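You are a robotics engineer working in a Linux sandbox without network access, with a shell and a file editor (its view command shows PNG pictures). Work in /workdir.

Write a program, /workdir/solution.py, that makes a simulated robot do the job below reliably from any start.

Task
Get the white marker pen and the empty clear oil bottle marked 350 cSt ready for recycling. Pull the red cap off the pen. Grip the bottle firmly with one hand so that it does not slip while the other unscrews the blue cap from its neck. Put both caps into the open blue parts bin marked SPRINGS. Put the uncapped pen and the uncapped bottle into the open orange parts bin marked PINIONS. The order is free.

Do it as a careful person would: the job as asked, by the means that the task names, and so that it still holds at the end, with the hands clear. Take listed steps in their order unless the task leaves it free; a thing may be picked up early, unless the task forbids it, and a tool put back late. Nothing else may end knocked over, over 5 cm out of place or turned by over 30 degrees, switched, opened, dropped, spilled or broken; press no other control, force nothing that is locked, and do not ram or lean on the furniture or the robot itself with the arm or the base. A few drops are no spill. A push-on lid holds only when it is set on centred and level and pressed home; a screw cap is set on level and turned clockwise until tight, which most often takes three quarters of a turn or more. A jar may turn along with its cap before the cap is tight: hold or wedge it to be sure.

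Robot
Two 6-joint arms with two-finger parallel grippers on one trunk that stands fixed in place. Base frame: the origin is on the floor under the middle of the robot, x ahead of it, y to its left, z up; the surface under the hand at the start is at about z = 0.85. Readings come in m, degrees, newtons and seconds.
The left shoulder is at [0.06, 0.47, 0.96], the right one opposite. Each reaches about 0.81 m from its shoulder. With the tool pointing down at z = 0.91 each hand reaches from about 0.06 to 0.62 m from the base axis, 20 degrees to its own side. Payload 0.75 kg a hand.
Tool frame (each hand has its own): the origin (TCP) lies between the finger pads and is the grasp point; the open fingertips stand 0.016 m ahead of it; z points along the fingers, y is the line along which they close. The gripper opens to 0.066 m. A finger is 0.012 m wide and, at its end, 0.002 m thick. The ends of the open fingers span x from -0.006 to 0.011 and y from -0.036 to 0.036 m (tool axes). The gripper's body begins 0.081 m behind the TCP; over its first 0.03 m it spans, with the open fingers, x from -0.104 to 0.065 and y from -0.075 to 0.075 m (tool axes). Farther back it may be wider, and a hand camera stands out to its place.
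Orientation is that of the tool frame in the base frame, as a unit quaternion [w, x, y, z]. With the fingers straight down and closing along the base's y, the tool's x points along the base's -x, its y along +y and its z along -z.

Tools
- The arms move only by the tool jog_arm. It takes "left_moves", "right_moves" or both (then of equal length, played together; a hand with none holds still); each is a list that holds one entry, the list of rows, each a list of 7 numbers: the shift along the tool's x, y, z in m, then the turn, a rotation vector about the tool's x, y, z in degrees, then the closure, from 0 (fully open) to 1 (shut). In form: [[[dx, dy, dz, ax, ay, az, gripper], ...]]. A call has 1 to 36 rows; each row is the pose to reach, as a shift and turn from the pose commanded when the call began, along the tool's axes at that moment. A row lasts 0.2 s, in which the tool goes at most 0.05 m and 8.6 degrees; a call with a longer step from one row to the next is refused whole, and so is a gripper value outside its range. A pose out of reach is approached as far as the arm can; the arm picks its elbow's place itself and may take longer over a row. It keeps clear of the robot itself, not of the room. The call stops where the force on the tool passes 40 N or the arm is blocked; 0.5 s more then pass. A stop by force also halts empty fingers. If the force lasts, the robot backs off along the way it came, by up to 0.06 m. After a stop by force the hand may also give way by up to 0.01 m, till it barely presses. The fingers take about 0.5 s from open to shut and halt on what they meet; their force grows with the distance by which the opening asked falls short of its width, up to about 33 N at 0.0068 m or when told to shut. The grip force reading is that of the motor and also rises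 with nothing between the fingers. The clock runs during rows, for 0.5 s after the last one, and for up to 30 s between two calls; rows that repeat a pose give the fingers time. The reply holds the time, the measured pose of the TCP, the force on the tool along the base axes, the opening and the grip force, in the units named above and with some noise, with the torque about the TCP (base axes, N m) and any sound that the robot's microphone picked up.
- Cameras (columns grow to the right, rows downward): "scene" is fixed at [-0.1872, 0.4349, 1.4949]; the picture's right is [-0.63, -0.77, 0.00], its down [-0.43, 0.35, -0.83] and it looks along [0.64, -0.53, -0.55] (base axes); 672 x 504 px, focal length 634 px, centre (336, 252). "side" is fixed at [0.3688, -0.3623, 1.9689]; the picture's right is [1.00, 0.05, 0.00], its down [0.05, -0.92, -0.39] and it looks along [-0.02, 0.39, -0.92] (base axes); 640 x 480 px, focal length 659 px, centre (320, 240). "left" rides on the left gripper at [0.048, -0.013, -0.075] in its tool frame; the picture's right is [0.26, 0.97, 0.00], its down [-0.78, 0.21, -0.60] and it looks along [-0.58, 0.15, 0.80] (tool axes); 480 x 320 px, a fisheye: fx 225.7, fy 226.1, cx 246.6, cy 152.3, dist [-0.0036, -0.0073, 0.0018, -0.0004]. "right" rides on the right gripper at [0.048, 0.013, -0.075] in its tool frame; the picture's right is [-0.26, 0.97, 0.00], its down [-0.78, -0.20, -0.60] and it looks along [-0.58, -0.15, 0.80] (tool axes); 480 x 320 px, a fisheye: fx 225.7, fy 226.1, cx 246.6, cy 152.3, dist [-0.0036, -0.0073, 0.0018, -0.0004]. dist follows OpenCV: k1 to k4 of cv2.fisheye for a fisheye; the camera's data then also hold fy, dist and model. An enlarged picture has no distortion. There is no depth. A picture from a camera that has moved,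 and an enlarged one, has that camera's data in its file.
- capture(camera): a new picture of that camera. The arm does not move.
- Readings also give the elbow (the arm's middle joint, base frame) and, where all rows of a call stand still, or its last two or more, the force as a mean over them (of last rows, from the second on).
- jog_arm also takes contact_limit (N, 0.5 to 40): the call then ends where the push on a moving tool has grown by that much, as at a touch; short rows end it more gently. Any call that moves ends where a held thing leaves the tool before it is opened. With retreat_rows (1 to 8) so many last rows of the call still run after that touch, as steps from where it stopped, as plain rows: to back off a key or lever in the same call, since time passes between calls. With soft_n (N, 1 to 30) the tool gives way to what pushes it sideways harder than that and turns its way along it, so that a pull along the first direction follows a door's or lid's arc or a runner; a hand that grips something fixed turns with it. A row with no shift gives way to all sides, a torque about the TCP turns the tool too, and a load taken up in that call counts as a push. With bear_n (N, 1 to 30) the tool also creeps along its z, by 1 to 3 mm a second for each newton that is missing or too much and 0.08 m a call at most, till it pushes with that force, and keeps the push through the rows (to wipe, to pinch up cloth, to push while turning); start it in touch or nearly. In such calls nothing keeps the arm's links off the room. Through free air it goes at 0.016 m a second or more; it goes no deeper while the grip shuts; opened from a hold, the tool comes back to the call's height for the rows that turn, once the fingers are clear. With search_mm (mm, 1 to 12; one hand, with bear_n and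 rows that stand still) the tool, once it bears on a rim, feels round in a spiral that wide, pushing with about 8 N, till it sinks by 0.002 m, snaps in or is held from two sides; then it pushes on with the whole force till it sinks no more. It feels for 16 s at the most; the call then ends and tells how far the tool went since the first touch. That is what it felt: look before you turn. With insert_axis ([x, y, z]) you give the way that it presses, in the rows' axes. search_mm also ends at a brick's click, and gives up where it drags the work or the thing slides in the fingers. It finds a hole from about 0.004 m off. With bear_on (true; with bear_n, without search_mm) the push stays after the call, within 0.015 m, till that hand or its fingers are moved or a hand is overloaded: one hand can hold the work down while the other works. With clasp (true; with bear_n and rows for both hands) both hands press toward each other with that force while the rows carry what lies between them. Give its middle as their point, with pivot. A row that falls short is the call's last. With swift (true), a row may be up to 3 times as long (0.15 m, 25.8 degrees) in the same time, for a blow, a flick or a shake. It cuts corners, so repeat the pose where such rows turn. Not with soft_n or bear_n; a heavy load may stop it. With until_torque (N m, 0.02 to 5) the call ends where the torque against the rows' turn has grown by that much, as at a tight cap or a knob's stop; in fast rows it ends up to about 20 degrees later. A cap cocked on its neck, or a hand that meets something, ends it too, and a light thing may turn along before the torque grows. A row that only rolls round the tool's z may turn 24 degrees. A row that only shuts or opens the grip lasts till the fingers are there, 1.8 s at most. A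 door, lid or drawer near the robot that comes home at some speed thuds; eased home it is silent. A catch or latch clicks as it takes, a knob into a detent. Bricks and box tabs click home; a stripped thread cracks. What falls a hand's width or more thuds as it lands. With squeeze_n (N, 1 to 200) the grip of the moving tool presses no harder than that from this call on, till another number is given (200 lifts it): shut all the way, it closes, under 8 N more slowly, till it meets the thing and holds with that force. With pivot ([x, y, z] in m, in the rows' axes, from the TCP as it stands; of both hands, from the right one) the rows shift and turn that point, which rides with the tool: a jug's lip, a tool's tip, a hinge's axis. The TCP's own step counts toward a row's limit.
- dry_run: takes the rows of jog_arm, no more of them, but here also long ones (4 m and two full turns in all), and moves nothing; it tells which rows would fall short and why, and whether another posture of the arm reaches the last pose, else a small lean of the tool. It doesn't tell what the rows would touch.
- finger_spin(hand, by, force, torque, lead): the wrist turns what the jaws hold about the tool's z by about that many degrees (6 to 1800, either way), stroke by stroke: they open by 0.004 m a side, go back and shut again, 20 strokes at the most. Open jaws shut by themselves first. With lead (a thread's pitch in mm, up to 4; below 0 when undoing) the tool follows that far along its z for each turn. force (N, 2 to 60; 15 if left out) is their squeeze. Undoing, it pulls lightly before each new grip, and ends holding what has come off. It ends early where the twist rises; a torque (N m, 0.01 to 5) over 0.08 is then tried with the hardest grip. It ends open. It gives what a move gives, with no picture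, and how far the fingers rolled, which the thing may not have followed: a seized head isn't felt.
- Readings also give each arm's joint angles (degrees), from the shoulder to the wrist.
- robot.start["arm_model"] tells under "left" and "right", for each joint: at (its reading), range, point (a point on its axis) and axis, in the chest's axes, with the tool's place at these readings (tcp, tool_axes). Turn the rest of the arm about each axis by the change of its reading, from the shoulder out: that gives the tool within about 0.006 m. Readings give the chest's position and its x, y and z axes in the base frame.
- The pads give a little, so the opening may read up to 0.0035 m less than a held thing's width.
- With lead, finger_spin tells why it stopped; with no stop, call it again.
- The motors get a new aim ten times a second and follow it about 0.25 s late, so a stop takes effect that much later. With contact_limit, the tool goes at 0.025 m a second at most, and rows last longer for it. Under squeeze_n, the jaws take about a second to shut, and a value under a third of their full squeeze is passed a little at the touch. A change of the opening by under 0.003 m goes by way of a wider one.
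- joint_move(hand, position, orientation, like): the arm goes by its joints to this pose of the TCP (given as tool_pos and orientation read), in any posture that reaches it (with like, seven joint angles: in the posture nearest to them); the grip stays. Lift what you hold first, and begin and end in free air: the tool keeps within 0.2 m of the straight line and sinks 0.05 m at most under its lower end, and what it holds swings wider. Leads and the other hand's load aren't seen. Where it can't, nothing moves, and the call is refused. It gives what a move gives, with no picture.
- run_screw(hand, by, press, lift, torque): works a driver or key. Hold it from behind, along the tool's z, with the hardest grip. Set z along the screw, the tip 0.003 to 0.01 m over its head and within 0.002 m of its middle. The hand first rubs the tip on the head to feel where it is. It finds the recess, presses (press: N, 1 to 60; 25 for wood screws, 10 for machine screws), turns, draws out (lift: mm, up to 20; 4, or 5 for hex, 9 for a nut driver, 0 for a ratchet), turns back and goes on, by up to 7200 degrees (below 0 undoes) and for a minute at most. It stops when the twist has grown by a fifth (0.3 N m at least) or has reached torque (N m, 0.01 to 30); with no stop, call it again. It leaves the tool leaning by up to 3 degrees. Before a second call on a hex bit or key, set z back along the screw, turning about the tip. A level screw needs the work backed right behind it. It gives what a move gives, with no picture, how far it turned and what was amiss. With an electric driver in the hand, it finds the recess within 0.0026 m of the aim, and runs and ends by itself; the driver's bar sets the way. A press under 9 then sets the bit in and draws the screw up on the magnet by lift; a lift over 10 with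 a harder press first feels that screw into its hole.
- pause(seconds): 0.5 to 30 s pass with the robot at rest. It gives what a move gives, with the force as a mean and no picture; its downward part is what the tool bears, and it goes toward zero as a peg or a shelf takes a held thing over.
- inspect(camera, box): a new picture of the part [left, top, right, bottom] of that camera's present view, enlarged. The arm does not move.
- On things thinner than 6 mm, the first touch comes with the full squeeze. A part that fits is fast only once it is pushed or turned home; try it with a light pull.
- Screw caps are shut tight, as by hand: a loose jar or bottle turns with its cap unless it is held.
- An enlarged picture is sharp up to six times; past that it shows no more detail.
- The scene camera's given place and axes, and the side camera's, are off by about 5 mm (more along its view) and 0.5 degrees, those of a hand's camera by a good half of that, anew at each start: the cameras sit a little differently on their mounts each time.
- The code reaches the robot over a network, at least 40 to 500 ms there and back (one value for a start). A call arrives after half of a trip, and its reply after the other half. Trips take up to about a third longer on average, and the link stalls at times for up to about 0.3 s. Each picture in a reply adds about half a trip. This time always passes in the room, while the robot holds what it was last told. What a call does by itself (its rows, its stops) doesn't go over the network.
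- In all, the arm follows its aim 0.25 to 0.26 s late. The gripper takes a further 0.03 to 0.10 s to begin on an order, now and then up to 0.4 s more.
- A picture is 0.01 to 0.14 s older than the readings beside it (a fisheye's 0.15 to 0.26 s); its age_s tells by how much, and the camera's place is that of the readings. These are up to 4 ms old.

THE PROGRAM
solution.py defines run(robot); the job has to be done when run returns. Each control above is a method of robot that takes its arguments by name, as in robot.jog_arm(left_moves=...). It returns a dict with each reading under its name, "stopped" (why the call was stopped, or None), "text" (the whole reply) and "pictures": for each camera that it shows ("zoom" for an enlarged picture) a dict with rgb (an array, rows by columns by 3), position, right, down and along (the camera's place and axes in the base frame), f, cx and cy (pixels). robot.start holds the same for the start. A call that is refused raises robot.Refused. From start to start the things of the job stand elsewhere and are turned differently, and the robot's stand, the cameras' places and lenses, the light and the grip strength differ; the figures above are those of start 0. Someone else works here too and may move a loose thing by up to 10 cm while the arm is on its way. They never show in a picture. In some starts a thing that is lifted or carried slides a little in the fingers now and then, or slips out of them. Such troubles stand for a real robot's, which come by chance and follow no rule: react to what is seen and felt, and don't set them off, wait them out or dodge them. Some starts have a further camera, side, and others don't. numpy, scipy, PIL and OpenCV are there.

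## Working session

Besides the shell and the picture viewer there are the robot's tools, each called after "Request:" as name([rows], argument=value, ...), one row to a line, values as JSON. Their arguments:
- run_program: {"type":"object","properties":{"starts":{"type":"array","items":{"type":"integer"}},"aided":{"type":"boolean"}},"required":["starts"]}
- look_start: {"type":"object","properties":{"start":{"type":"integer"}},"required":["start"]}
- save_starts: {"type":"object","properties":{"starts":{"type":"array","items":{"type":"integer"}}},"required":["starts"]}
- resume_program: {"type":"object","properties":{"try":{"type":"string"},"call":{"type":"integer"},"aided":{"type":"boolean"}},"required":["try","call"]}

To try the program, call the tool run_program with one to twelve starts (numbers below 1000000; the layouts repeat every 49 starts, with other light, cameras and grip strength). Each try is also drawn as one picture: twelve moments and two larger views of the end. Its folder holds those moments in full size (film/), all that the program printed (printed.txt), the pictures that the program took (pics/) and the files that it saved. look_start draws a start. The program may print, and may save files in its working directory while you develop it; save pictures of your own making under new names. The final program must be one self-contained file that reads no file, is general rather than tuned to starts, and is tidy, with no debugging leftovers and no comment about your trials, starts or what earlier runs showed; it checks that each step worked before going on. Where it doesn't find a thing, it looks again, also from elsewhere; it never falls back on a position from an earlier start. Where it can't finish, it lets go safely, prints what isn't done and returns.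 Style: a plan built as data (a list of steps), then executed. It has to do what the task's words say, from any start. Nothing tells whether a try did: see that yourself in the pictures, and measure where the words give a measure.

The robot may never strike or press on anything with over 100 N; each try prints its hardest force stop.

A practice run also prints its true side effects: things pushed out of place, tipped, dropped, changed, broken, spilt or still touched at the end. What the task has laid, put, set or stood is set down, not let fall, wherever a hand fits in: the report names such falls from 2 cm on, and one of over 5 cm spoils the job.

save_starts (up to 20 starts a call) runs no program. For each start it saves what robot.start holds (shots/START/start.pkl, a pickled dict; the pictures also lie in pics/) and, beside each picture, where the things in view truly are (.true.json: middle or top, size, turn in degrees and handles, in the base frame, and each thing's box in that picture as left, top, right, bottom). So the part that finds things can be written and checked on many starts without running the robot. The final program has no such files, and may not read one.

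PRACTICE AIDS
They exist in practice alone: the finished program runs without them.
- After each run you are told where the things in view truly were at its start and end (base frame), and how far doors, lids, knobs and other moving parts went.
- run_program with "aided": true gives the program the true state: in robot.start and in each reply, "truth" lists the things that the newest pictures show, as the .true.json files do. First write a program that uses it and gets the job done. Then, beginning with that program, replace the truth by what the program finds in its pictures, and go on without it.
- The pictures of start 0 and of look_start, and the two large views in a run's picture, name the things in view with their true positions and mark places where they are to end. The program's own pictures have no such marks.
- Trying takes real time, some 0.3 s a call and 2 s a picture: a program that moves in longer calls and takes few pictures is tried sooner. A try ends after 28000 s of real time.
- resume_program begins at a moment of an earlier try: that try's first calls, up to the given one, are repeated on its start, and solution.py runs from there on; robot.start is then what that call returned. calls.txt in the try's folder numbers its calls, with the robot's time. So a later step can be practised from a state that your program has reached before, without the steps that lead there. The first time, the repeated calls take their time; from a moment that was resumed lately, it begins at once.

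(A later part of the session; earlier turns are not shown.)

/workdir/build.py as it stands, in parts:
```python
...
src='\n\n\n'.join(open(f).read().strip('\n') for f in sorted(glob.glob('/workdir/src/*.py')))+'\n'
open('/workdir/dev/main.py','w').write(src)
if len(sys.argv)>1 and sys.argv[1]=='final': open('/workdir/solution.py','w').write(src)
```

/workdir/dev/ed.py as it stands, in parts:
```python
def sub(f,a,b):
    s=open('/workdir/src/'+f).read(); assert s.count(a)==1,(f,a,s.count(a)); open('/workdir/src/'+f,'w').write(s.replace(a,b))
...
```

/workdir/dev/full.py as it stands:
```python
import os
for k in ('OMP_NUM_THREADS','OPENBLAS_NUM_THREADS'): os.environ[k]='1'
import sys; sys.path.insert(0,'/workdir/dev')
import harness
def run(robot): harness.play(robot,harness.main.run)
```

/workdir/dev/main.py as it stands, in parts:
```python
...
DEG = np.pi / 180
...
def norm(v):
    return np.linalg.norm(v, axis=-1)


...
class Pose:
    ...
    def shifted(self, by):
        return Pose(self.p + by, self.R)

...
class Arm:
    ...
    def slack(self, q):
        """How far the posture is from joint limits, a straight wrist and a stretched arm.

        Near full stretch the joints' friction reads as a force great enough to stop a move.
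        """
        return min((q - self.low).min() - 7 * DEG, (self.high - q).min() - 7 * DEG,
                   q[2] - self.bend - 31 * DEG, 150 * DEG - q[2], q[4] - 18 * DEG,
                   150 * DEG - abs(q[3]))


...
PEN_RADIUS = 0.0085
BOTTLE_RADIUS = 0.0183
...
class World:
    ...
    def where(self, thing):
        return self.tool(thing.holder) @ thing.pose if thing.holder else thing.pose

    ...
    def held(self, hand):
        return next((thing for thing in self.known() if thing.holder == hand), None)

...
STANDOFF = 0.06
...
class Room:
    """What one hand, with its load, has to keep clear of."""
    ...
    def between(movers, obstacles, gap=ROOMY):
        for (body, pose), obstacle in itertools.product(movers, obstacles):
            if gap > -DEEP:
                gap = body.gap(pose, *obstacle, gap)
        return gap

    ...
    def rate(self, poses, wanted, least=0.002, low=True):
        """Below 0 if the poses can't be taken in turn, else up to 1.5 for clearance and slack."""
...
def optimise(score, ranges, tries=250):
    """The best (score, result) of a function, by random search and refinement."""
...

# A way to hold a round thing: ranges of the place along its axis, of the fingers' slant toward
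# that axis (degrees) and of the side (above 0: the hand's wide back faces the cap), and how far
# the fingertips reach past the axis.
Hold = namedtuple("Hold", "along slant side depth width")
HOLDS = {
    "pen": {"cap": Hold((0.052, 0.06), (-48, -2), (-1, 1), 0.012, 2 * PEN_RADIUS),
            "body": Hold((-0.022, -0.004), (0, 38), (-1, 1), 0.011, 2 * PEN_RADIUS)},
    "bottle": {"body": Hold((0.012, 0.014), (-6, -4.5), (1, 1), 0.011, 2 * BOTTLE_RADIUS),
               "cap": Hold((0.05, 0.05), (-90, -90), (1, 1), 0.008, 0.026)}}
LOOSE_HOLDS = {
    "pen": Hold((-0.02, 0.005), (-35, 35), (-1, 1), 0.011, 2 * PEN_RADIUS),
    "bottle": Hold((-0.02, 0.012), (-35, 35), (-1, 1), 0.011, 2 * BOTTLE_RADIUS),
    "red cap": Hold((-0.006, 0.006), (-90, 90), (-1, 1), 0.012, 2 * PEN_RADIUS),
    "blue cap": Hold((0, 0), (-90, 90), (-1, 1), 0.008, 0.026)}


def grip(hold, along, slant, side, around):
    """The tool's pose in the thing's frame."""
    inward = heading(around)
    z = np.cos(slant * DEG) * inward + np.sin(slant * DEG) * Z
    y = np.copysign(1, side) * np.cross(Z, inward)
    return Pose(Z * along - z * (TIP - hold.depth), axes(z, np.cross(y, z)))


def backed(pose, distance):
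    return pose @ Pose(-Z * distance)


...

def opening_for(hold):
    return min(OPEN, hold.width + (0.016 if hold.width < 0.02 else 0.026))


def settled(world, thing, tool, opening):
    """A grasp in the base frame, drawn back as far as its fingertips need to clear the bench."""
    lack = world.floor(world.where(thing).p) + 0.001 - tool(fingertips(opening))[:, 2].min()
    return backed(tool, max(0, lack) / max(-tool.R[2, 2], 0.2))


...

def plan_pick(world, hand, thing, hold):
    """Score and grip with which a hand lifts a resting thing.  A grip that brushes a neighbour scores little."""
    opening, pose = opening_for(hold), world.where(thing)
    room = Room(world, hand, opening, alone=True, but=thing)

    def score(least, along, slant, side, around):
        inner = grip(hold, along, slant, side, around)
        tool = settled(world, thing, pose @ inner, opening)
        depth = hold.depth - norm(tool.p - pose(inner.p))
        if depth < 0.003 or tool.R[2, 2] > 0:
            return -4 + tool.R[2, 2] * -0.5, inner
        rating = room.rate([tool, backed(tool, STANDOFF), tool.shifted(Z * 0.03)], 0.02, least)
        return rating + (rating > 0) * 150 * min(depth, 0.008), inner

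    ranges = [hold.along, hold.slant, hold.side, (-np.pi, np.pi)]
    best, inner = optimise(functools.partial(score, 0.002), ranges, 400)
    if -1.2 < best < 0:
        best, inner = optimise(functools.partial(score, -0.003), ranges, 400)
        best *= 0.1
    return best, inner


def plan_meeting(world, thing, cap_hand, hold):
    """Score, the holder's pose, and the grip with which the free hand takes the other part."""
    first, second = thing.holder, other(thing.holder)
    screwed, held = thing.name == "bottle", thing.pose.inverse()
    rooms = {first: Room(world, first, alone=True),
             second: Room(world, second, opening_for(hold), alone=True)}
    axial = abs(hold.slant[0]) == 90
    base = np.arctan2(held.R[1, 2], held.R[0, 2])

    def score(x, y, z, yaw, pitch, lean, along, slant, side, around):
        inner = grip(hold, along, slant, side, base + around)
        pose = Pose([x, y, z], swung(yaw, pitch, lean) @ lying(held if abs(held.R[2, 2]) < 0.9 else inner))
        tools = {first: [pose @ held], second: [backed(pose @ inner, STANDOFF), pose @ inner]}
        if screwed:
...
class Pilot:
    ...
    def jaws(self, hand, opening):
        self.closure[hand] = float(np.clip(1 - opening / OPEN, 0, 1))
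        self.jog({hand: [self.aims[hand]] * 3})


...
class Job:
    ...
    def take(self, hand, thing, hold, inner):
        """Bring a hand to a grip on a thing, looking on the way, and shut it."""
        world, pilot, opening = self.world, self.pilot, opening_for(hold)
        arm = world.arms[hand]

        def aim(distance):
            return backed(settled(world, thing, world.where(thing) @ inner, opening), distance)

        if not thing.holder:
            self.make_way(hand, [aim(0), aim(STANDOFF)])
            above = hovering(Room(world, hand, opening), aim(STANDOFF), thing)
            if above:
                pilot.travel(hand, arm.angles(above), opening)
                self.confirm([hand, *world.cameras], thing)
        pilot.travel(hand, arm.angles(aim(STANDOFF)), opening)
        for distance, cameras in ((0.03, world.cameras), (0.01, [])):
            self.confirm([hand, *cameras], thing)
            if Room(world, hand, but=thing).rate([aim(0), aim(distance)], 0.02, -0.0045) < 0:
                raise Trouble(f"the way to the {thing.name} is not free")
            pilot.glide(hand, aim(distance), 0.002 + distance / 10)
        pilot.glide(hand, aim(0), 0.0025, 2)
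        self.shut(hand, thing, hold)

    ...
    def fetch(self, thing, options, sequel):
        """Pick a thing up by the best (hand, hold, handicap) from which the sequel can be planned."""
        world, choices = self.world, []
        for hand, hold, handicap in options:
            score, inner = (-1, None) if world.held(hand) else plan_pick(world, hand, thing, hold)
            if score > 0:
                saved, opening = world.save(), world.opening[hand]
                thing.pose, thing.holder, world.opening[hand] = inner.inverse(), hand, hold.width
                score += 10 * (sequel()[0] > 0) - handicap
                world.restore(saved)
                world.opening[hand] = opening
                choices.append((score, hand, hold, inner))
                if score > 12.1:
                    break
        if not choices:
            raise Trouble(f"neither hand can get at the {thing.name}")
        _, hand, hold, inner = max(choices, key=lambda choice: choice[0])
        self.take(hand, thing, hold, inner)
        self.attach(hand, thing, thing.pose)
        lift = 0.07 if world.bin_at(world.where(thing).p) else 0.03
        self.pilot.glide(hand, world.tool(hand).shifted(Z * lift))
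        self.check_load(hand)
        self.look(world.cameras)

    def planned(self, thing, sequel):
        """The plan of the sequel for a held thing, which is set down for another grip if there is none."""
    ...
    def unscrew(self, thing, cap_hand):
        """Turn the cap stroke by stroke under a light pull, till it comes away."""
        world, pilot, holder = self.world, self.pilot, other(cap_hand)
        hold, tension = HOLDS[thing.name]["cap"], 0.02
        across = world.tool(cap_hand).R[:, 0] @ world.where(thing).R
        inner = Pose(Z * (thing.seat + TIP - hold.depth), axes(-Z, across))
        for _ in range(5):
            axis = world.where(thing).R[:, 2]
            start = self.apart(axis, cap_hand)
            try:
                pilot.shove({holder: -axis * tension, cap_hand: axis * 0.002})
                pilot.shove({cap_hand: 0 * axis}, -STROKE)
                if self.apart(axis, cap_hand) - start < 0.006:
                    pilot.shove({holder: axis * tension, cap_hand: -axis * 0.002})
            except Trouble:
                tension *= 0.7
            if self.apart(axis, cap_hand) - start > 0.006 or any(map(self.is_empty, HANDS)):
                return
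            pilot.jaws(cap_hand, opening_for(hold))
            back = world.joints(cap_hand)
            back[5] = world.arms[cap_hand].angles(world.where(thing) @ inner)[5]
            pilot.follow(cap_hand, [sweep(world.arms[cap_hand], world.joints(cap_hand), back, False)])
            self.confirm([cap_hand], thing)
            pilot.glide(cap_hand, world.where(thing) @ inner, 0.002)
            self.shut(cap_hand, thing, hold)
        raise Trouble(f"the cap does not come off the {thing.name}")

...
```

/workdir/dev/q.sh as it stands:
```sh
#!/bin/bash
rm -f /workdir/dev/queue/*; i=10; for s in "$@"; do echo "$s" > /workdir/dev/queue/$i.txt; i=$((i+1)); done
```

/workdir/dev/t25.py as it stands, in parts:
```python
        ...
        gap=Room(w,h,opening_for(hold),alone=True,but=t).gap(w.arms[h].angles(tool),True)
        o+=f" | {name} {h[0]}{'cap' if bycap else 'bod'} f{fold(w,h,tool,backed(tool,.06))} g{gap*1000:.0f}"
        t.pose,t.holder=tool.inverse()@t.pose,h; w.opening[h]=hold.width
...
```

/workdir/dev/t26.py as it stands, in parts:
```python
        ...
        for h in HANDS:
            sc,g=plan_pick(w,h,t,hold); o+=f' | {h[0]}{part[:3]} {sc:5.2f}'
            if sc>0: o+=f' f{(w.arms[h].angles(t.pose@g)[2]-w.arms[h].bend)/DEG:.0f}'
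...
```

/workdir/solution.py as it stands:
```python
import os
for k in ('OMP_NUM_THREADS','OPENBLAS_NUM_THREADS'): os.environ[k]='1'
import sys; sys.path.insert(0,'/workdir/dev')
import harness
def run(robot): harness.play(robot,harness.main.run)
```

View /tmp/m.png

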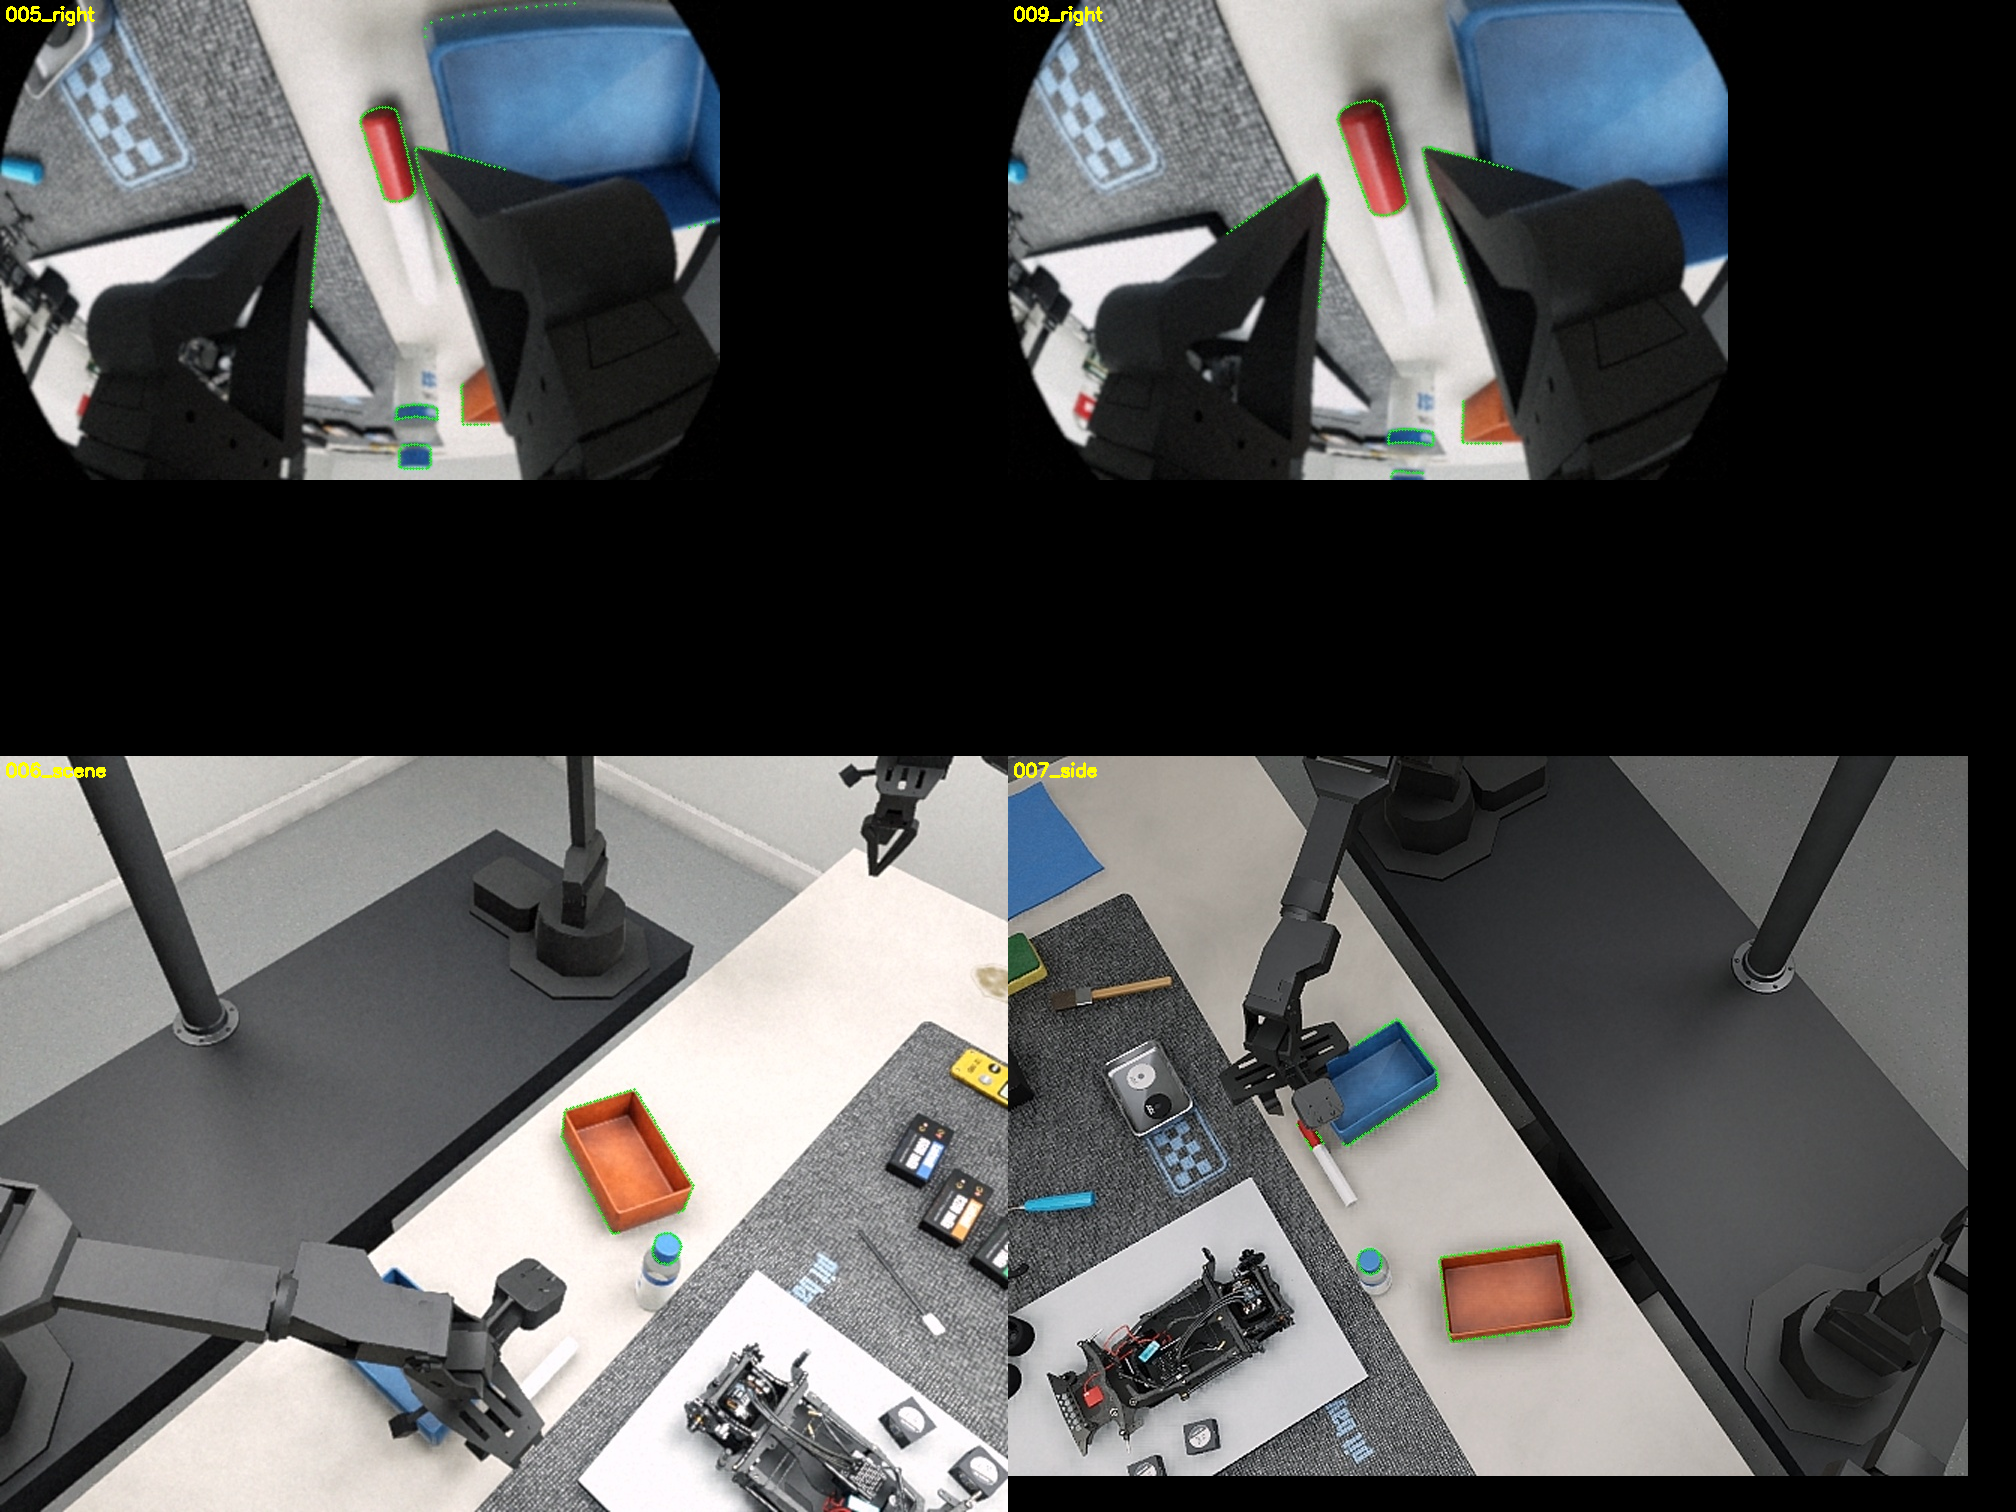

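```bash
cd /workdir/dev && export OMP_NUM_THREADS=1 && grep -n "opening_for\|Hold(" ../src/*.py | cut -c1-150 && cat > /tmp/e8.py <<'EOF'
import sys; sys.path.insert(0,'/workdir/dev')
from ed import *
sub('a_geometry.py','q[2] - self.bend - 31 * DEG','q[2] - self.bend - 28 * DEG')
between('e_plan.py','# A way to hold a round thing','def grip(','''# A way to hold a round thing: ranges of the place along its axis, of the fingers' slant toward
# that axis (degrees) and of the side (above 0: the hand's wide back faces the cap), how far
# the fingertips reach past the axis, the thing's width there, and the jaws' opening on the way.
Hold = namedtuple("Hold", "along slant side depth width opening")
HOLDS = {
    "pen": {"cap": Hold((0.052, 0.06), (-48, -2), (-1, 1), 0.012, 2 * PEN_RADIUS, 0.033),
            "body": Hold((-0.022, -0.004), (0, 38), (-1, 1), 0.011, 2 * PEN_RADIUS, 0.033)},
    "bottle": {"body": Hold((0.012, 0.014), (-6, -4.5), (1, 1), 0.011, 2 * BOTTLE_RADIUS, 0.0626),
               "cap": Hold((0.05, 0.05), (-90, -90), (1, 1), 0.008, 0.026, 0.052)}}
LOOSE_HOLDS = {
    "pen": Hold((-0.02, 0.005), (-35, 35), (-1, 1), 0.011, 2 * PEN_RADIUS, 0.033),
    "bottle": Hold((-0.02, 0.012), (-35, 35), (-1, 1), 0.011, 2 * BOTTLE_RADIUS, 0.0626),
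    "red cap": Hold((-0.006, 0.006), (-90, 90), (-1, 1), 0.012, 2 * PEN_RADIUS, 0.033),
    "blue cap": Hold((0, 0), (-90, 90), (-1, 1), 0.008, 0.026, 0.052)}


''')
between('e_plan.py','def opening_for(hold):','def settled(','')
between('e_plan.py','def plan_pick(','def plan_meeting(','''def plan_pick(world, hand, thing, hold):
    """Score and grip with which a hand lifts a resting thing."""
    pose, room = world.where(thing), Room(world, hand, hold.opening, alone=True, but=thing)

    def score(along, slant, side, around):
        inner = grip(hold, along, slant, side, around)
        tool = settled(world, thing, pose @ inner, hold.opening)
        depth = hold.depth - norm(tool.p - pose(inner.p))
        if depth < 0.003 or tool.R[2, 2] > 0:
            return -4 + tool.R[2, 2] * -0.5, inner
        way = [tool, backed(tool, 0.025), backed(tool, STANDOFF), tool.shifted(Z * 0.03)]
        rating = room.rate(way, 0.02, 0.001)
        return rating + (rating > 0) * 150 * min(depth, 0.008), inner

    return optimise(score, [hold.along, hold.slant, hold.side, (-np.pi, np.pi)], 400)


''')
sub('e_plan.py','Room(world, second, opening_for(hold), alone=True)','Room(world, second, hold.opening, alone=True)')
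sub('g_job.py','world, pilot, opening = self.world, self.pilot, opening_for(hold)','world, pilot, opening = self.world, self.pilot, hold.opening')
sub('g_job.py','pilot.jaws(cap_hand, opening_for(hold))','pilot.jaws(cap_hand, hold.opening)')
sub('g_job.py','0.02, -0.0045) < 0','0.02, -0.002) < 0')
sub('g_job.py','''        """Pick a thing up by the best (hand, hold, handicap) from which the sequel can be planned."""
        world, choices = self.world, []
        for hand, hold, handicap in options:
''','''        """Pick a thing up by the best (hand, hold, handicap) from which the sequel can be planned.

        For cramped places each hold is also weighed with the jaws less wide open.
        """
        world, choices = self.world, []
        snug = [(hand, hold._replace(opening=(hold.width + hold.opening) / 2), handicap + 0.5)
                for hand, hold, handicap in options]
        for hand, hold, handicap in sorted(options + snug, key=lambda option: option[2]):
''')
sub('g_job.py','''            score, inner = (-1, None) if world.held(hand) else plan_pick(world, hand, thing, hold)
''','''            if any(choice[0] > 12.1 - handicap for choice in choices):
                break
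            score, inner = (-1, None) if world.held(hand) else plan_pick(world, hand, thing, hold)
''')
sub('g_job.py','''                if score > 12.1:
                    break
''','')
EOF
python3 /tmp/e8.py; python3 ../build.py; awk 'length>115{print FILENAME": "FNR": "length}' main.py; grep -n opening_for main.py
sed -i 's/opening_for(hold)/hold.opening/g; s/bycap=hold is holds\[.cap.\]/bycap=hold.along==holds["cap"].along/; s/ g{gap\*1000:.0f}"/ g{gap*1000:.0f} o{hold.opening*1000:.0f}"/' t25.py
sed -i 's/sc,g=plan_pick(w,h,t,hold);/sc,g=plan_pick(w,h,t,hold._replace(opening=(hold.width+hold.opening)\/2));/' t26.py
(timeout 500 python3 t25.py 6 16 20 24 6 16 14 2 39 41 > /tmp/p_a.txt 2>&1 &); for s in 0 5; do timeout 300 python3 t26.py $s pen 40 | awk '{ok=0; for(i=1;i<=NF;i++) if($i ~ /^f[0-9]/ && $(i-2)!="rbod") ok=1; if(!ok) print}'; done; sleep 60; cat /tmp/p_a.txt
```

```text
../src/e_plan.py:98:    "pen": {"cap": Hold((0.052, 0.06), (-48, -2), (-1, 1), 0.012, 2 * PEN_RADIUS),
../src/e_plan.py:99:            "body": Hold((-0.022, -0.004), (0, 38), (-1, 1), 0.011, 2 * PEN_RADIUS)},
../src/e_plan.py:100:    "bottle": {"body": Hold((0.012, 0.014), (-6, -4.5), (1, 1), 0.011, 2 * BOTTLE_RADIUS),
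../src/e_plan.py:101:               "cap": Hold((0.05, 0.05), (-90, -90), (1, 1), 0.008, 0.026)}}
../src/e_plan.py:103:    "pen": Hold((-0.02, 0.005), (-35, 35), (-1, 1), 0.011, 2 * PEN_RADIUS),
../src/e_plan.py:104:    "bottle": Hold((-0.02, 0.012), (-35, 35), (-1, 1), 0.011, 2 * BOTTLE_RADIUS),
../src/e_plan.py:105:    "red cap": Hold((-0.006, 0.006), (-90, 90), (-1, 1), 0.012, 2 * PEN_RADIUS),
../src/e_plan.py:106:    "blue cap": Hold((0, 0), (-90, 90), (-1, 1), 0.008, 0.026)}
../src/e_plan.py:134:def opening_for(hold):
../src/e_plan.py:153:    opening, pose = opening_for(hold), world.where(thing)
../src/e_plan.py:178:             second: Room(world, second, opening_for(hold), alone=True)}
../src/g_job.py:184:        world, pilot, opening = self.world, self.pilot, opening_for(hold)
../src/g_job.py:337:            pilot.jaws(cap_hand, opening_for(hold))
39 blu gap 9 pen [46. -6.] | lcap -3.49 | rcap -0.58 | lbod -0.51 | rbod  2.20 f43
40 blu gap 9 pen [ 46. -11.] | lcap -3.49 | rcap -0.56 | lbod -0.71 | rbod  1.58 f44
 6 | pen rcap f34 g2 o33 m3.2 f67 r8.4 f63 r8.0 f77 | bottle lbod f114 g12 o63 m2.8 f67 r8.2 f55 r7.8 f44
16 | pen rcap f44 g3 o25 m3.3 f64 r8.4 f63 r8.1 f108 | bottle lbod f46 g8 o63 m2.8 f74 r8.3 f63 r7.8 f83
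20 | pen rcap f36 g2 o33 m3.2 f66 r8.4 f46 r8.0 f80 | bottle lbod f110 g12 o63 m2.7 f65 r8.3 f46 r7.8 f47
24 | pen lbod f33 g20 o33 m3.3 f72 r8.3 f76 r8.2 f80 | bottle lbod f116 g12 o63 m2.8 f71 r8.3 f85 r7.7 f79
 6 | pen rcap f32 g2 o33 m3.2 f65 r8.4 f46 r8.2 f49 | bottle lbod f115 g12 o63 m2.8 f66 r8.3 f67 r7.8 f49
16 | pen lbod f42 g19 o33 m3.2 f75 r8.3 f60 r8.3 f106 | bottle lbod f46 g8 o63 m2.8 f74 r8.3 f77 r7.8 f83
14 | pen rcap f46 g4 o33 m3.3 f65 r8.4 f61 r8.1 f85 | bottle lbod f91 g12 o63 m2.7 f67 r8.2 f59 r7.8 f57
 2 | pen rcap f79 g3 o33 m3.3 f68 r8.2 f82 r8.2 f78 | bottle lbod f57 g9 o63 m2.8 f68 r8.4 f83 r7.7 f90
```

```bash
cd /workdir && cp dev/full.py solution.py; dev/q.sh "swappen" "swapbottle" "drop:red cap:release>travel" "drop:blue cap:release>travel" "noside,drop:pen:uncap>travel" "noside,drop:bottle:release>travel" "noside,drop:red cap:check_load" "drop:blue cap:release>make_way,drop:pen:release>travel"
```

```text
(no output)
```

Request:
run_program(starts=[4916,120001,230002,340003,450004,560005,670006,780007], aided=true)

```text
start 4916: the program ran to its end; ended at 268 s after 169 calls; force stops 0; side effects: none; picture: runs/030_start4916/film.png
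truly, at the start (base frame, m): marker pen middle [0.46, -0.059, 0.858], turned 0.0 degrees; marker cap middle [0.46, -0.112, 0.859], turned 0.0 degrees; parts bin middle [0.358, -0.124, 0.875], turned -88.0 degrees; parts bin middle [0.36, 0.202, 0.875], turned -115.0 degrees; damper oil bottle middle [0.482, 0.102, 0.905], turned -93.0 degrees; oil bottle cap middle [0.481, 0.103, 0.956], turned -93.0 degrees; wheel hub middle [0.599, 0.004, 0.904], turned to 0.0 degrees (shut 0.0, open 360.0); rear axle middle [0.599, 0.042, 0.904], turned to 0.0 degrees (shut 0.0, open 360.0); pinion gear middle [0.621, 0.017, 0.907], turned to -0.0 degrees (shut 0.0, open 360.0); plus battery plug middle [0.672, 0.085, 0.913], turned -69.0 degrees; spur gear middle [0.61, -0.254, 0.859], turned -90.0 degrees
truly, at the end (base frame, m): marker pen middle [0.375, 0.224, 0.862], turned 65.0 degrees; marker cap middle [0.318, -0.132, 0.863], turned -178.0 degrees; parts bin middle [0.353, -0.123, 0.875], turned -88.0 degrees; parts bin middle [0.359, 0.203, 0.875], turned -115.0 degrees; damper oil bottle middle [0.365, 0.202, 0.872], turned -115.0 degrees; oil bottle cap middle [0.303, -0.096, 0.867], turned 97.0 degrees; lap timer reset key middle [0.608, 0.627, 0.866], slid to -0.0 (shut 0.0, open 0.001); lap timer start key middle [0.608, 0.653, 0.866], slid to -0.0 (shut 0.0, open 0.001); battery pack middle [0.6, 0.47, 0.862], turned -83.0 degrees; pocket lap timer middle [0.62, 0.64, 0.859], turned -90.0 degrees; dusting brush middle [0.588, -0.444, 0.858], turned -20.0 degrees; microfibre cloth middle [0.623, -0.737, 0.853], its own corners [[0.513, -0.644, 0.853], [0.528, -0.841, 0.853], [0.726, -0.826, 0.856], [0.711, -0.63, 0.853]], 100% lying open; sponge middle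 [0.7, -0.55, 0.869]; battery pack middle [0.668, 0.425, 0.862], turned -86.0 degrees; spur gear middle [0.61, -0.304, 0.859], turned -90.0 degrees
truly, parts that move: wheel hub turns from 0 (shut) to 360 (open) degrees: 0 at the start, 0 to 0 on the way, 0 at the end; rear axle turns from 0 (shut) to 360 (open) degrees: 0 at the start, 0 to 0 on the way, 0 at the end; pinion gear turns from 0 (shut) to 360 (open) degrees: -0 at the start, -0 to -0 on the way, -0 at the end; lap timer reset key slides from 0 (shut) to 1 (open) mm: -0 at the start, -0 to -0 on the way, -0 at the end; lap timer start key slides from 0 (shut) to 1 (open) mm: -0 at the start, -0 to -0 on the way, -0 at the end; transmitter power switch slides from 0 (shut) to 10 (open) mm: 0 at the start, 0 to 0 on the way, 0 at the end; tie rod turns from -15 (shut) to 15 (open) degrees: 0 at the start, 0 to 0 on the way, 0 at the end; transmitter steering wheel turns from 0 (shut) to 35 (open) degrees: 0 at the start, 0 to 0 on the way, 0 at the end
stow blue cap: a move was stopped: the held thing left the tool
Done: both caps are in the blue bin, the pen and the bottle in the orange bin.
The blue cap was laid in its bin, but the last pictures do not show it.

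start 120001: the program ran to its end; ended at 246 s after 141 calls; force stops 0; side effects: none; picture: runs/030_start120001/film.png
truly, at the start (base frame, m): marker pen middle [0.51, -0.059, 0.858], turned 0.0 degrees; marker cap middle [0.51, -0.112, 0.859], turned 0.0 degrees; parts bin middle [0.332, -0.145, 0.875], turned 18.0 degrees; parts bin middle [0.425, 0.115, 0.875], turned 121.0 degrees; damper oil bottle middle [0.479, 0.254, 0.905], turned -52.0 degrees; oil bottle cap middle [0.479, 0.254, 0.955], turned -52.0 degrees; microfibre cloth middle [0.673, -0.737, 0.853], its own corners [[0.563, -0.644, 0.853], [0.578, -0.841, 0.853], [0.776, -0.827, 0.856], [0.761, -0.63, 0.853]], 100% lying open; dusting brush middle [0.638, -0.444, 0.858], turned -20.0 degrees; rear axle middle [0.649, 0.042, 0.904], turned to 0.0 degrees (shut 0.0, open 360.0); wheel hub middle [0.649, 0.004, 0.904], turned to 0.0 degrees (shut 0.0, open 360.0); battery pack middle [0.65, 0.47, 0.862], turned -83.0 degrees; sponge middle [0.75, -0.55, 0.869]
truly, at the end (base frame, m): marker pen middle [0.45, 0.097, 0.862], turned -48.0 degrees; marker cap middle [0.331, -0.166, 0.863], turned 111.0 degrees; parts bin middle [0.332, -0.148, 0.875], turned 18.0 degrees; parts bin middle [0.425, 0.115, 0.875], turned 121.0 degrees; damper oil bottle middle [0.424, 0.113, 0.872], turned 120.0 degrees; oil bottle cap middle [0.322, -0.123, 0.862], turned -114.0 degrees; lap timer reset key middle [0.658, 0.627, 0.866], slid to -0.0 (shut 0.0, open 0.001); lap timer start key middle [0.658, 0.653, 0.866], slid to -0.0 (shut 0.0, open 0.001); battery pack middle [0.65, 0.47, 0.862], turned -83.0 degrees; pocket lap timer middle [0.67, 0.64, 0.859], turned -90.0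 degrees; dusting brush middle [0.638, -0.444, 0.858], turned -20.0 degrees; microfibre cloth middle [0.673, -0.737, 0.853], its own corners [[0.563, -0.644, 0.853], [0.578, -0.841, 0.853], [0.776, -0.827, 0.856], [0.761, -0.63, 0.853]], 100% lying open; sponge middle [0.75, -0.55, 0.869]
truly, parts that move: rear axle turns from 0 (shut) to 360 (open) degrees: 0 at the start, 0 to 0 on the way, 0 at the end; wheel hub turns from 0 (shut) to 360 (open) degrees: 0 at the start, 0 to 0 on the way, 0 at the end; lap timer reset key slides from 0 (shut) to 1 (open) mm: -0 at the start, -0 to -0 on the way, -0 at the end; lap timer start key slides from 0 (shut) to 1 (open) mm: -0 at the start, -0 to -0 on the way, -0 at the end; pinion gear turns from 0 (shut) to 360 (open) degrees: -0 at the start, -0 to -0 on the way, -0 at the end; tie rod turns from -15 (shut) to 15 (open) degrees: 0 at the start, 0 to 0 on the way, 0 at the end
stow pen: a move was stopped: the held thing left the tool
Done: both caps are in the blue bin, the pen and the bottle in the orange bin.

start 230002: the program ran to its end; ended at 259 s after 134 calls; force stops 0; side effects: none; picture: runs/030_start230002/film.png
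truly, at the start (base frame, m): marker pen middle [0.46, -0.059, 0.858], turned 0.0 degrees; marker cap middle [0.46, -0.112, 0.859], turned 0.0 degrees; parts bin middle [0.336, -0.134, 0.875], turned -170.0 degrees; parts bin middle [0.368, 0.111, 0.875], turned 170.0 degrees; damper oil bottle middle [0.469, 0.288, 0.905], turned 94.0 degrees; oil bottle cap middle [0.469, 0.288, 0.955], turned 94.0 degrees; wheel hub middle [0.599, 0.004, 0.904], turned to 0.0 degrees (shut 0.0, open 360.0); rear axle middle [0.599, 0.042, 0.904], turned to 0.0 degrees (shut 0.0, open 360.0); pinion gear middle [0.621, 0.017, 0.907], turned to -0.0 degrees (shut 0.0, open 360.0); battery pack middle [0.6, 0.47, 0.862], turned -83.0 degrees; cleaning swab middle [0.665, 0.302, 0.855], turned -22.0 degrees; plus battery plug middle [0.672, 0.085, 0.913], turned -69.0 degrees; spur gear middle [0.61, -0.254, 0.859], turned -90.0 degrees
truly, at the end (base frame, m): marker pen middle [0.399, 0.107, 0.863], turned -10.0 degrees; marker cap middle [0.339, -0.114, 0.863], turned -81.0 degrees; parts bin middle [0.335, -0.13, 0.875], turned -170.0 degrees; parts bin middle [0.363, 0.112, 0.875], turned 170.0 degrees; damper oil bottle middle [0.337, 0.112, 0.872], turned 169.0 degrees; oil bottle cap middle [0.34, -0.153, 0.862], turned -22.0 degrees; lap timer reset key middle [0.608, 0.627, 0.866], slid to -0.0 (shut 0.0, open 0.001); battery pack middle [0.6, 0.47, 0.862], turned -83.0 degrees; pocket lap timer middle [0.62, 0.64, 0.859], turned -90.0 degrees; dusting brush middle [0.588, -0.444, 0.858], turned -20.0 degrees; microfibre cloth middle [0.623, -0.737, 0.853], its own corners [[0.513, -0.644, 0.853], [0.528, -0.84, 0.853], [0.726, -0.826, 0.856], [0.711, -0.63, 0.853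]], 100% lying open; sponge middle [0.7, -0.55, 0.869]; battery pack middle [0.668, 0.425, 0.862], turned -86.0 degrees
truly, parts that move: wheel hub turns from 0 (shut) to 360 (open) degrees: 0 at the start, 0 to 0 on the way, 0 at the end; rear axle turns from 0 (shut) to 360 (open) degrees: 0 at the start, 0 to 0 on the way, 0 at the end; pinion gear turns from 0 (shut) to 360 (open) degrees: -0 at the start, -0 to -0 on the way, -0 at the end; lap timer reset key slides from 0 (shut) to 1 (open) mm: -0 at the start, -0 to -0 on the way, -0 at the end; transmitter steering wheel turns from 0 (shut) to 35 (open) degrees: 0 at the start, 0 to 0 on the way, 0 at the end; transmitter power switch slides from 0 (shut) to 10 (open) mm: 0 at the start, 0 to 0 on the way, 0 at the end
stow bottle: a move was stopped: the held thing left the tool
Done: both caps are in the blue bin, the pen and the bottle in the orange bin.

start 340003: the program ran to its end; ended at 322 s after 154 calls; force stops 0; side effects: none; picture: runs/030_start340003/film.png
truly, at the start (base frame, m): marker pen middle [0.46, -0.109, 0.858], turned 0.0 degrees; marker cap middle [0.46, -0.162, 0.859], turned 0.0 degrees; parts bin middle [0.336, -0.15, 0.875], turned -69.0 degrees; parts bin middle [0.292, 0.084, 0.875], turned -176.0 degrees; damper oil bottle middle [0.442, 0.229, 0.905], turned 44.0 degrees; oil bottle cap middle [0.442, 0.229, 0.955], turned 44.0 degrees; wheel hub middle [0.599, -0.046, 0.904], turned to 0.0 degrees (shut 0.0, open 360.0); rear axle middle [0.599, -0.008, 0.904], turned to 0.0 degrees (shut 0.0, open 360.0); pinion gear middle [0.621, -0.033, 0.907], turned to -0.0 degrees (shut 0.0, open 360.0)
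truly, at the end (base frame, m): marker pen middle [0.323, 0.081, 0.863], turned 2.0 degrees; marker cap middle [0.328, -0.146, 0.862], turned -172.0 degrees; parts bin middle [0.335, -0.149, 0.875], turned -69.0 degrees; parts bin middle [0.291, 0.083, 0.875], turned -176.0 degrees; damper oil bottle middle [0.284, 0.087, 0.873], turned -177.0 degrees; oil bottle cap middle [0.374, -0.15, 0.862], turned 48.0 degrees; dusting brush middle [0.588, -0.494, 0.858], turned -20.0 degrees; pocket lap timer middle [0.62, 0.59, 0.859], turned -90.0 degrees; battery pack middle [0.6, 0.42, 0.862], turned -83.0 degrees; microfibre cloth middle [0.623, -0.787, 0.853], its own corners [[0.513, -0.694, 0.853], [0.528, -0.891, 0.853], [0.725, -0.876, 0.856], [0.711, -0.68, 0.853]], 100% lying open; spur gear middle [0.61, -0.354, 0.859], turned -90.0 degrees; parts tray middle [0.61, -0.33, 0.863], turned -90.0 degrees; battery pack middle [0.668, 0.375, 0.862], turned -86.0 degrees; spur gear middle [0.61, -0.304, 0.859], turned -90.0 degrees
truly, parts that move: wheel hub turns from 0 (shut) to 360 (open) degrees: 0 at the start, 0 to 0 on the way, 0 at the end; rear axle turns from 0 (shut) to 360 (open) degrees: 0 at the start, 0 to 0 on the way, 0 at the end; pinion gear turns from 0 (shut) to 360 (open) degrees: -0 at the start, -0 to -0 on the way, -0 at the end; transmitter steering wheel turns from 0 (shut) to 35 (open) degrees: 0 at the start, 0 to 0 on the way, 0 at the end; tie rod turns from -15 (shut) to 15 (open) degrees: 0 at the start, 0 to 0 on the way, 0 at the end; transmitter power switch slides from 0 (shut) to 10 (open) mm: 0 at the start, 0 to 0 on the way, 0 at the end
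Done: both caps are in the blue bin, the pen and the bottle in the orange bin.

start 450004: the program ran to its end; ended at 259 s after 159 calls; force stops 0; side effects: none; picture: runs/030_start450004/film.png
truly, at the start (base frame, m): marker pen middle [0.46, -0.059, 0.858], turned 0.0 degrees; marker cap middle [0.46, -0.112, 0.859], turned 0.0 degrees; parts bin middle [0.272, -0.154, 0.875], turned -173.0 degrees; parts bin middle [0.321, 0.093, 0.875], turned 66.0 degrees; damper oil bottle middle [0.46, 0.171, 0.905], turned -153.0 degrees; oil bottle cap middle [0.46, 0.171, 0.955], turned -153.0 degrees; wheel hub middle [0.599, 0.004, 0.904], turned to 0.0 degrees (shut 0.0, open 360.0); rear axle middle [0.599, 0.042, 0.904], turned to 0.0 degrees (shut 0.0, open 360.0); pinion gear middle [0.621, 0.017, 0.907], turned to -0.0 degrees (shut 0.0, open 360.0); plus battery plug middle [0.672, 0.085, 0.913], turned -69.0 degrees; spur gear middle [0.61, -0.254, 0.859], turned -90.0 degrees
truly, at the end (base frame, m): marker pen middle [0.33, 0.116, 0.862], turned -115.0 degrees; marker cap middle [0.259, -0.155, 0.863], turned -76.0 degrees; parts bin middle [0.263, -0.155, 0.875], turned -167.0 degrees; parts bin middle [0.32, 0.095, 0.875], turned 65.0 degrees; damper oil bottle middle [0.314, 0.096, 0.872], turned -116.0 degrees; oil bottle cap middle [0.28, -0.193, 0.862], turned 141.0 degrees; dusting brush middle [0.588, -0.444, 0.858], turned -20.0 degrees; pocket lap timer middle [0.62, 0.64, 0.859], turned -90.0 degrees; battery pack middle [0.6, 0.47, 0.862], turned -83.0 degrees; microfibre cloth middle [0.623, -0.737, 0.853], its own corners [[0.513, -0.644, 0.853], [0.528, -0.84, 0.853], [0.726, -0.826, 0.856], [0.711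, -0.63, 0.853]], 100% lying open; sponge middle [0.7, -0.55, 0.869]; battery pack middle [0.668, 0.425, 0.862], turned -86.0 degrees; spur gear middle [0.61, -0.304, 0.859], turned -90.0 degrees
truly, parts that move: wheel hub turns from 0 (shut) to 360 (open) degrees: 0 at the start, 0 to 0 on the way, 0 at the end; rear axle turns from 0 (shut) to 360 (open) degrees: 0 at the start, 0 to 0 on the way, 0 at the end; pinion gear turns from 0 (shut) to 360 (open) degrees: -0 at the start, -0 to -0 on the way, -0 at the end; lap timer reset key slides from 0 (shut) to 1 (open) mm: -0 at the start, -0 to -0 on the way, -0 at the end; transmitter steering wheel turns from 0 (shut) to 35 (open) degrees: 0 at the start, 0 to 0 on the way, 0 at the end; lap timer start key slides from 0 (shut) to 1 (open) mm: -0 at the start, -0 to -0 on the way, -0 at the end
uncap pen: a move was stopped: the held thing left the tool
Done: both caps are in the blue bin, the pen and the bottle in the orange bin.

start 560005: the program ran to its end; ended at 287 s after 178 calls; force stops 0; side effects: none; picture: runs/030_start560005/film.png
truly, at the start (base frame, m): marker pen middle [0.51, -0.059, 0.858], turned 0.0 degrees; marker cap middle [0.51, -0.112, 0.859], turned 0.0 degrees; parts bin middle [0.36, -0.073, 0.875], turned -159.0 degrees; parts bin middle [0.384, 0.272, 0.875], turned -172.0 degrees; damper oil bottle middle [0.473, 0.089, 0.905], turned -116.0 degrees; oil bottle cap middle [0.473, 0.089, 0.955], turned -116.0 degrees; rear axle middle [0.649, 0.042, 0.904], turned to 0.0 degrees (shut 0.0, open 360.0); wheel hub middle [0.649, 0.004, 0.904], turned to 0.0 degrees (shut 0.0, open 360.0)
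truly, at the end (base frame, m): marker pen middle [0.36, 0.264, 0.862], turned 6.0 degrees; marker cap middle [0.364, -0.085, 0.863], turned -74.0 degrees; parts bin middle [0.36, -0.074, 0.875], turned -159.0 degrees; parts bin middle [0.385, 0.271, 0.875], turned -172.0 degrees; damper oil bottle middle [0.389, 0.277, 0.873], turned -174.0 degrees; oil bottle cap middle [0.363, -0.049, 0.862], turned 72.0 degrees; battery pack middle [0.65, 0.47, 0.862], turned -83.0 degrees; pocket lap timer middle [0.67, 0.64, 0.859], turned -90.0 degrees; dusting brush middle [0.638, -0.444, 0.858], turned -20.0 degrees; microfibre cloth middle [0.673, -0.737, 0.853], its own corners [[0.563, -0.644, 0.853], [0.578, -0.841, 0.853], [0.776, -0.827, 0.856], [0.761, -0.63, 0.853]], 100% lying open; sponge middle [0.75, -0.55, 0.869]; battery pack middle [0.718, 0.425, 0.862], turned -86.0 degrees
truly, parts that move: rear axle turns from 0 (shut) to 360 (open) degrees: 0 at the start, 0 to 0 on the way, 0 at the end; wheel hub turns from 0 (shut) to 360 (open) degrees: 0 at the start, 0 to 0 on the way, 0 at the end; transmitter steering wheel turns from 0 (shut) to 35 (open) degrees: 0 at the start, 0 to 0 on the way, 0 at the end; kitchen scale tare button slides from 0 (shut) to 2 (open) mm: -0 at the start, -0 to -0 on the way, -0 at the end; pinion gear turns from 0 (shut) to 360 (open) degrees: -0 at the start, -0 to -0 on the way, -0 at the end; stub axle turns from 0 (shut) to 360 (open) degrees: -0 at the start, -0 to -0 on the way, -0 at the end; tie rod turns from -15 (shut) to 15 (open) degrees: 0 at the start, 0 to 0 on the way, 0 at the end; lap timer reset key slides from 0 (shut) to 1 (open) mm: -0 at the start, -0 to -0 on the way, -0 at the end
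stow red cap: a move was stopped: the held thing left the tool
Done: both caps are in the blue bin, the pen and the bottle in the orange bin.

start 670006: the program ran to its end; ended at 236 s after 139 calls; force stops 0; side effects: none; picture: runs/030_start670006/film.png
truly, at the start (base frame, m): marker pen middle [0.46, -0.059, 0.858], turned 0.0 degrees; marker cap middle [0.46, -0.112, 0.859], turned 0.0 degrees; parts bin middle [0.359, -0.13, 0.875], turned -3.0 degrees; parts bin middle [0.291, 0.051, 0.875], turned 163.0 degrees; damper oil bottle middle [0.353, 0.266, 0.905], turned -143.0 degrees; oil bottle cap middle [0.353, 0.266, 0.955], turned -143.0 degrees; wheel hub middle [0.599, 0.004, 0.904], turned to 0.0 degrees (shut 0.0, open 360.0); rear axle middle [0.599, 0.042, 0.904], turned to 0.0 degrees (shut 0.0, open 360.0); pinion gear middle [0.621, 0.017, 0.907], turned to -0.0 degrees (shut 0.0, open 360.0); battery pack middle [0.6, 0.47, 0.862], turned -83.0 degrees; plus battery plug middle [0.672, 0.085, 0.913], turned -69.0 degrees; cleaning swab middle [0.665, 0.302, 0.855], turned -22.0 degrees; spur gear middle [0.61, -0.254, 0.859], turned -90.0 degrees
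truly, at the end (base frame, m): marker pen middle [0.323, 0.035, 0.862], turned 162.0 degrees; marker cap middle [0.349, -0.163, 0.863], turned 109.0 degrees; parts bin middle [0.357, -0.136, 0.875], turned -3.0 degrees; parts bin middle [0.29, 0.05, 0.875], turned 163.0 degrees; damper oil bottle middle [0.281, 0.056, 0.873], turned 159.0 degrees; oil bottle cap middle [0.353, -0.108, 0.862], turned 156.0 degrees; battery pack middle [0.6, 0.47, 0.862], turned -83.0 degrees; pocket lap timer middle [0.62, 0.64, 0.859], turned -90.0 degrees; dusting brush middle [0.588, -0.444, 0.858], turned -20.0 degrees; microfibre cloth middle [0.623, -0.737, 0.853], its own corners [[0.513, -0.644, 0.853], [0.528, -0.841, 0.853], [0.726, -0.826, 0.856], [0.711, -0.63, 0.853]], 100% lying open; battery pack middle [0.668, 0.425, 0.862], turned -86.0 degrees; spur gear middle [0.61, -0.304, 0.859], turned -90.0 degrees
truly, parts that move: wheel hub turns from 0 (shut) to 360 (open) degrees: 0 at the start, 0 to 0 on the way, 0 at the end; rear axle turns from 0 (shut) to 360 (open) degrees: 0 at the start, 0 to 0 on the way, 0 at the end; pinion gear turns from 0 (shut) to 360 (open) degrees: -0 at the start, -0 to -0 on the way, -0 at the end; transmitter steering wheel turns from 0 (shut) to 35 (open) degrees: 0 at the start, 0 to 0 on the way, 0 at the end
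Done: both caps are in the blue bin, the pen and the bottle in the orange bin.

start 780007: the program ran to its end; ended at 242 s after 153 calls; force stops 0; side effects: none; picture: runs/030_start780007/film.png
truly, at the start (base frame, m): marker pen middle [0.51, -0.059, 0.858], turned 0.0 degrees; marker cap middle [0.51, -0.112, 0.859], turned 0.0 degrees; parts bin middle [0.359, -0.113, 0.875], turned -142.0 degrees; parts bin middle [0.326, 0.133, 0.875], turned 167.0 degrees; damper oil bottle middle [0.454, 0.107, 0.905], turned 143.0 degrees; oil bottle cap middle [0.454, 0.107, 0.955], turned 143.0 degrees; rear axle middle [0.649, 0.042, 0.904], turned to 0.0 degrees (shut 0.0, open 360.0); wheel hub middle [0.649, 0.004, 0.904], turned to 0.0 degrees (shut 0.0, open 360.0)
truly, at the end (base frame, m): marker pen middle [0.345, 0.13, 0.862], turned 168.0 degrees; marker cap middle [0.33, -0.078, 0.863], turned 110.0 degrees; parts bin middle [0.361, -0.112, 0.875], turned -142.0 degrees; parts bin middle [0.322, 0.134, 0.875], turned 169.0 degrees; damper oil bottle middle [0.301, 0.128, 0.872], turned -4.0 degrees; oil bottle cap middle [0.374, -0.112, 0.862], turned 9.0 degrees; battery pack middle [0.65, 0.47, 0.862], turned -83.0 degrees; pocket lap timer middle [0.67, 0.64, 0.859], turned -90.0 degrees; dusting brush middle [0.638, -0.444, 0.858], turned -20.0 degrees; microfibre cloth middle [0.673, -0.737, 0.853], its own corners [[0.563, -0.644, 0.853], [0.578, -0.84, 0.853], [0.776, -0.826, 0.856], [0.761, -0.63, 0.853]], 100% lying open
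truly, parts that move: rear axle turns from 0 (shut) to 360 (open) degrees: 0 at the start, 0 to 0 on the way, 0 at the end; wheel hub turns from 0 (shut) to 360 (open) degrees: 0 at the start, 0 to 0 on the way, 0 at the end; transmitter steering wheel turns from 0 (shut) to 35 (open) degrees: 0 at the start, 0 to 0 on the way, 0 at the end; pinion gear turns from 0 (shut) to 360 (open) degrees: -0 at the start, -0 to -0 on the way, -0 at the end
Done: both caps are in the blue bin, the pen and the bottle in the orange bin.
```

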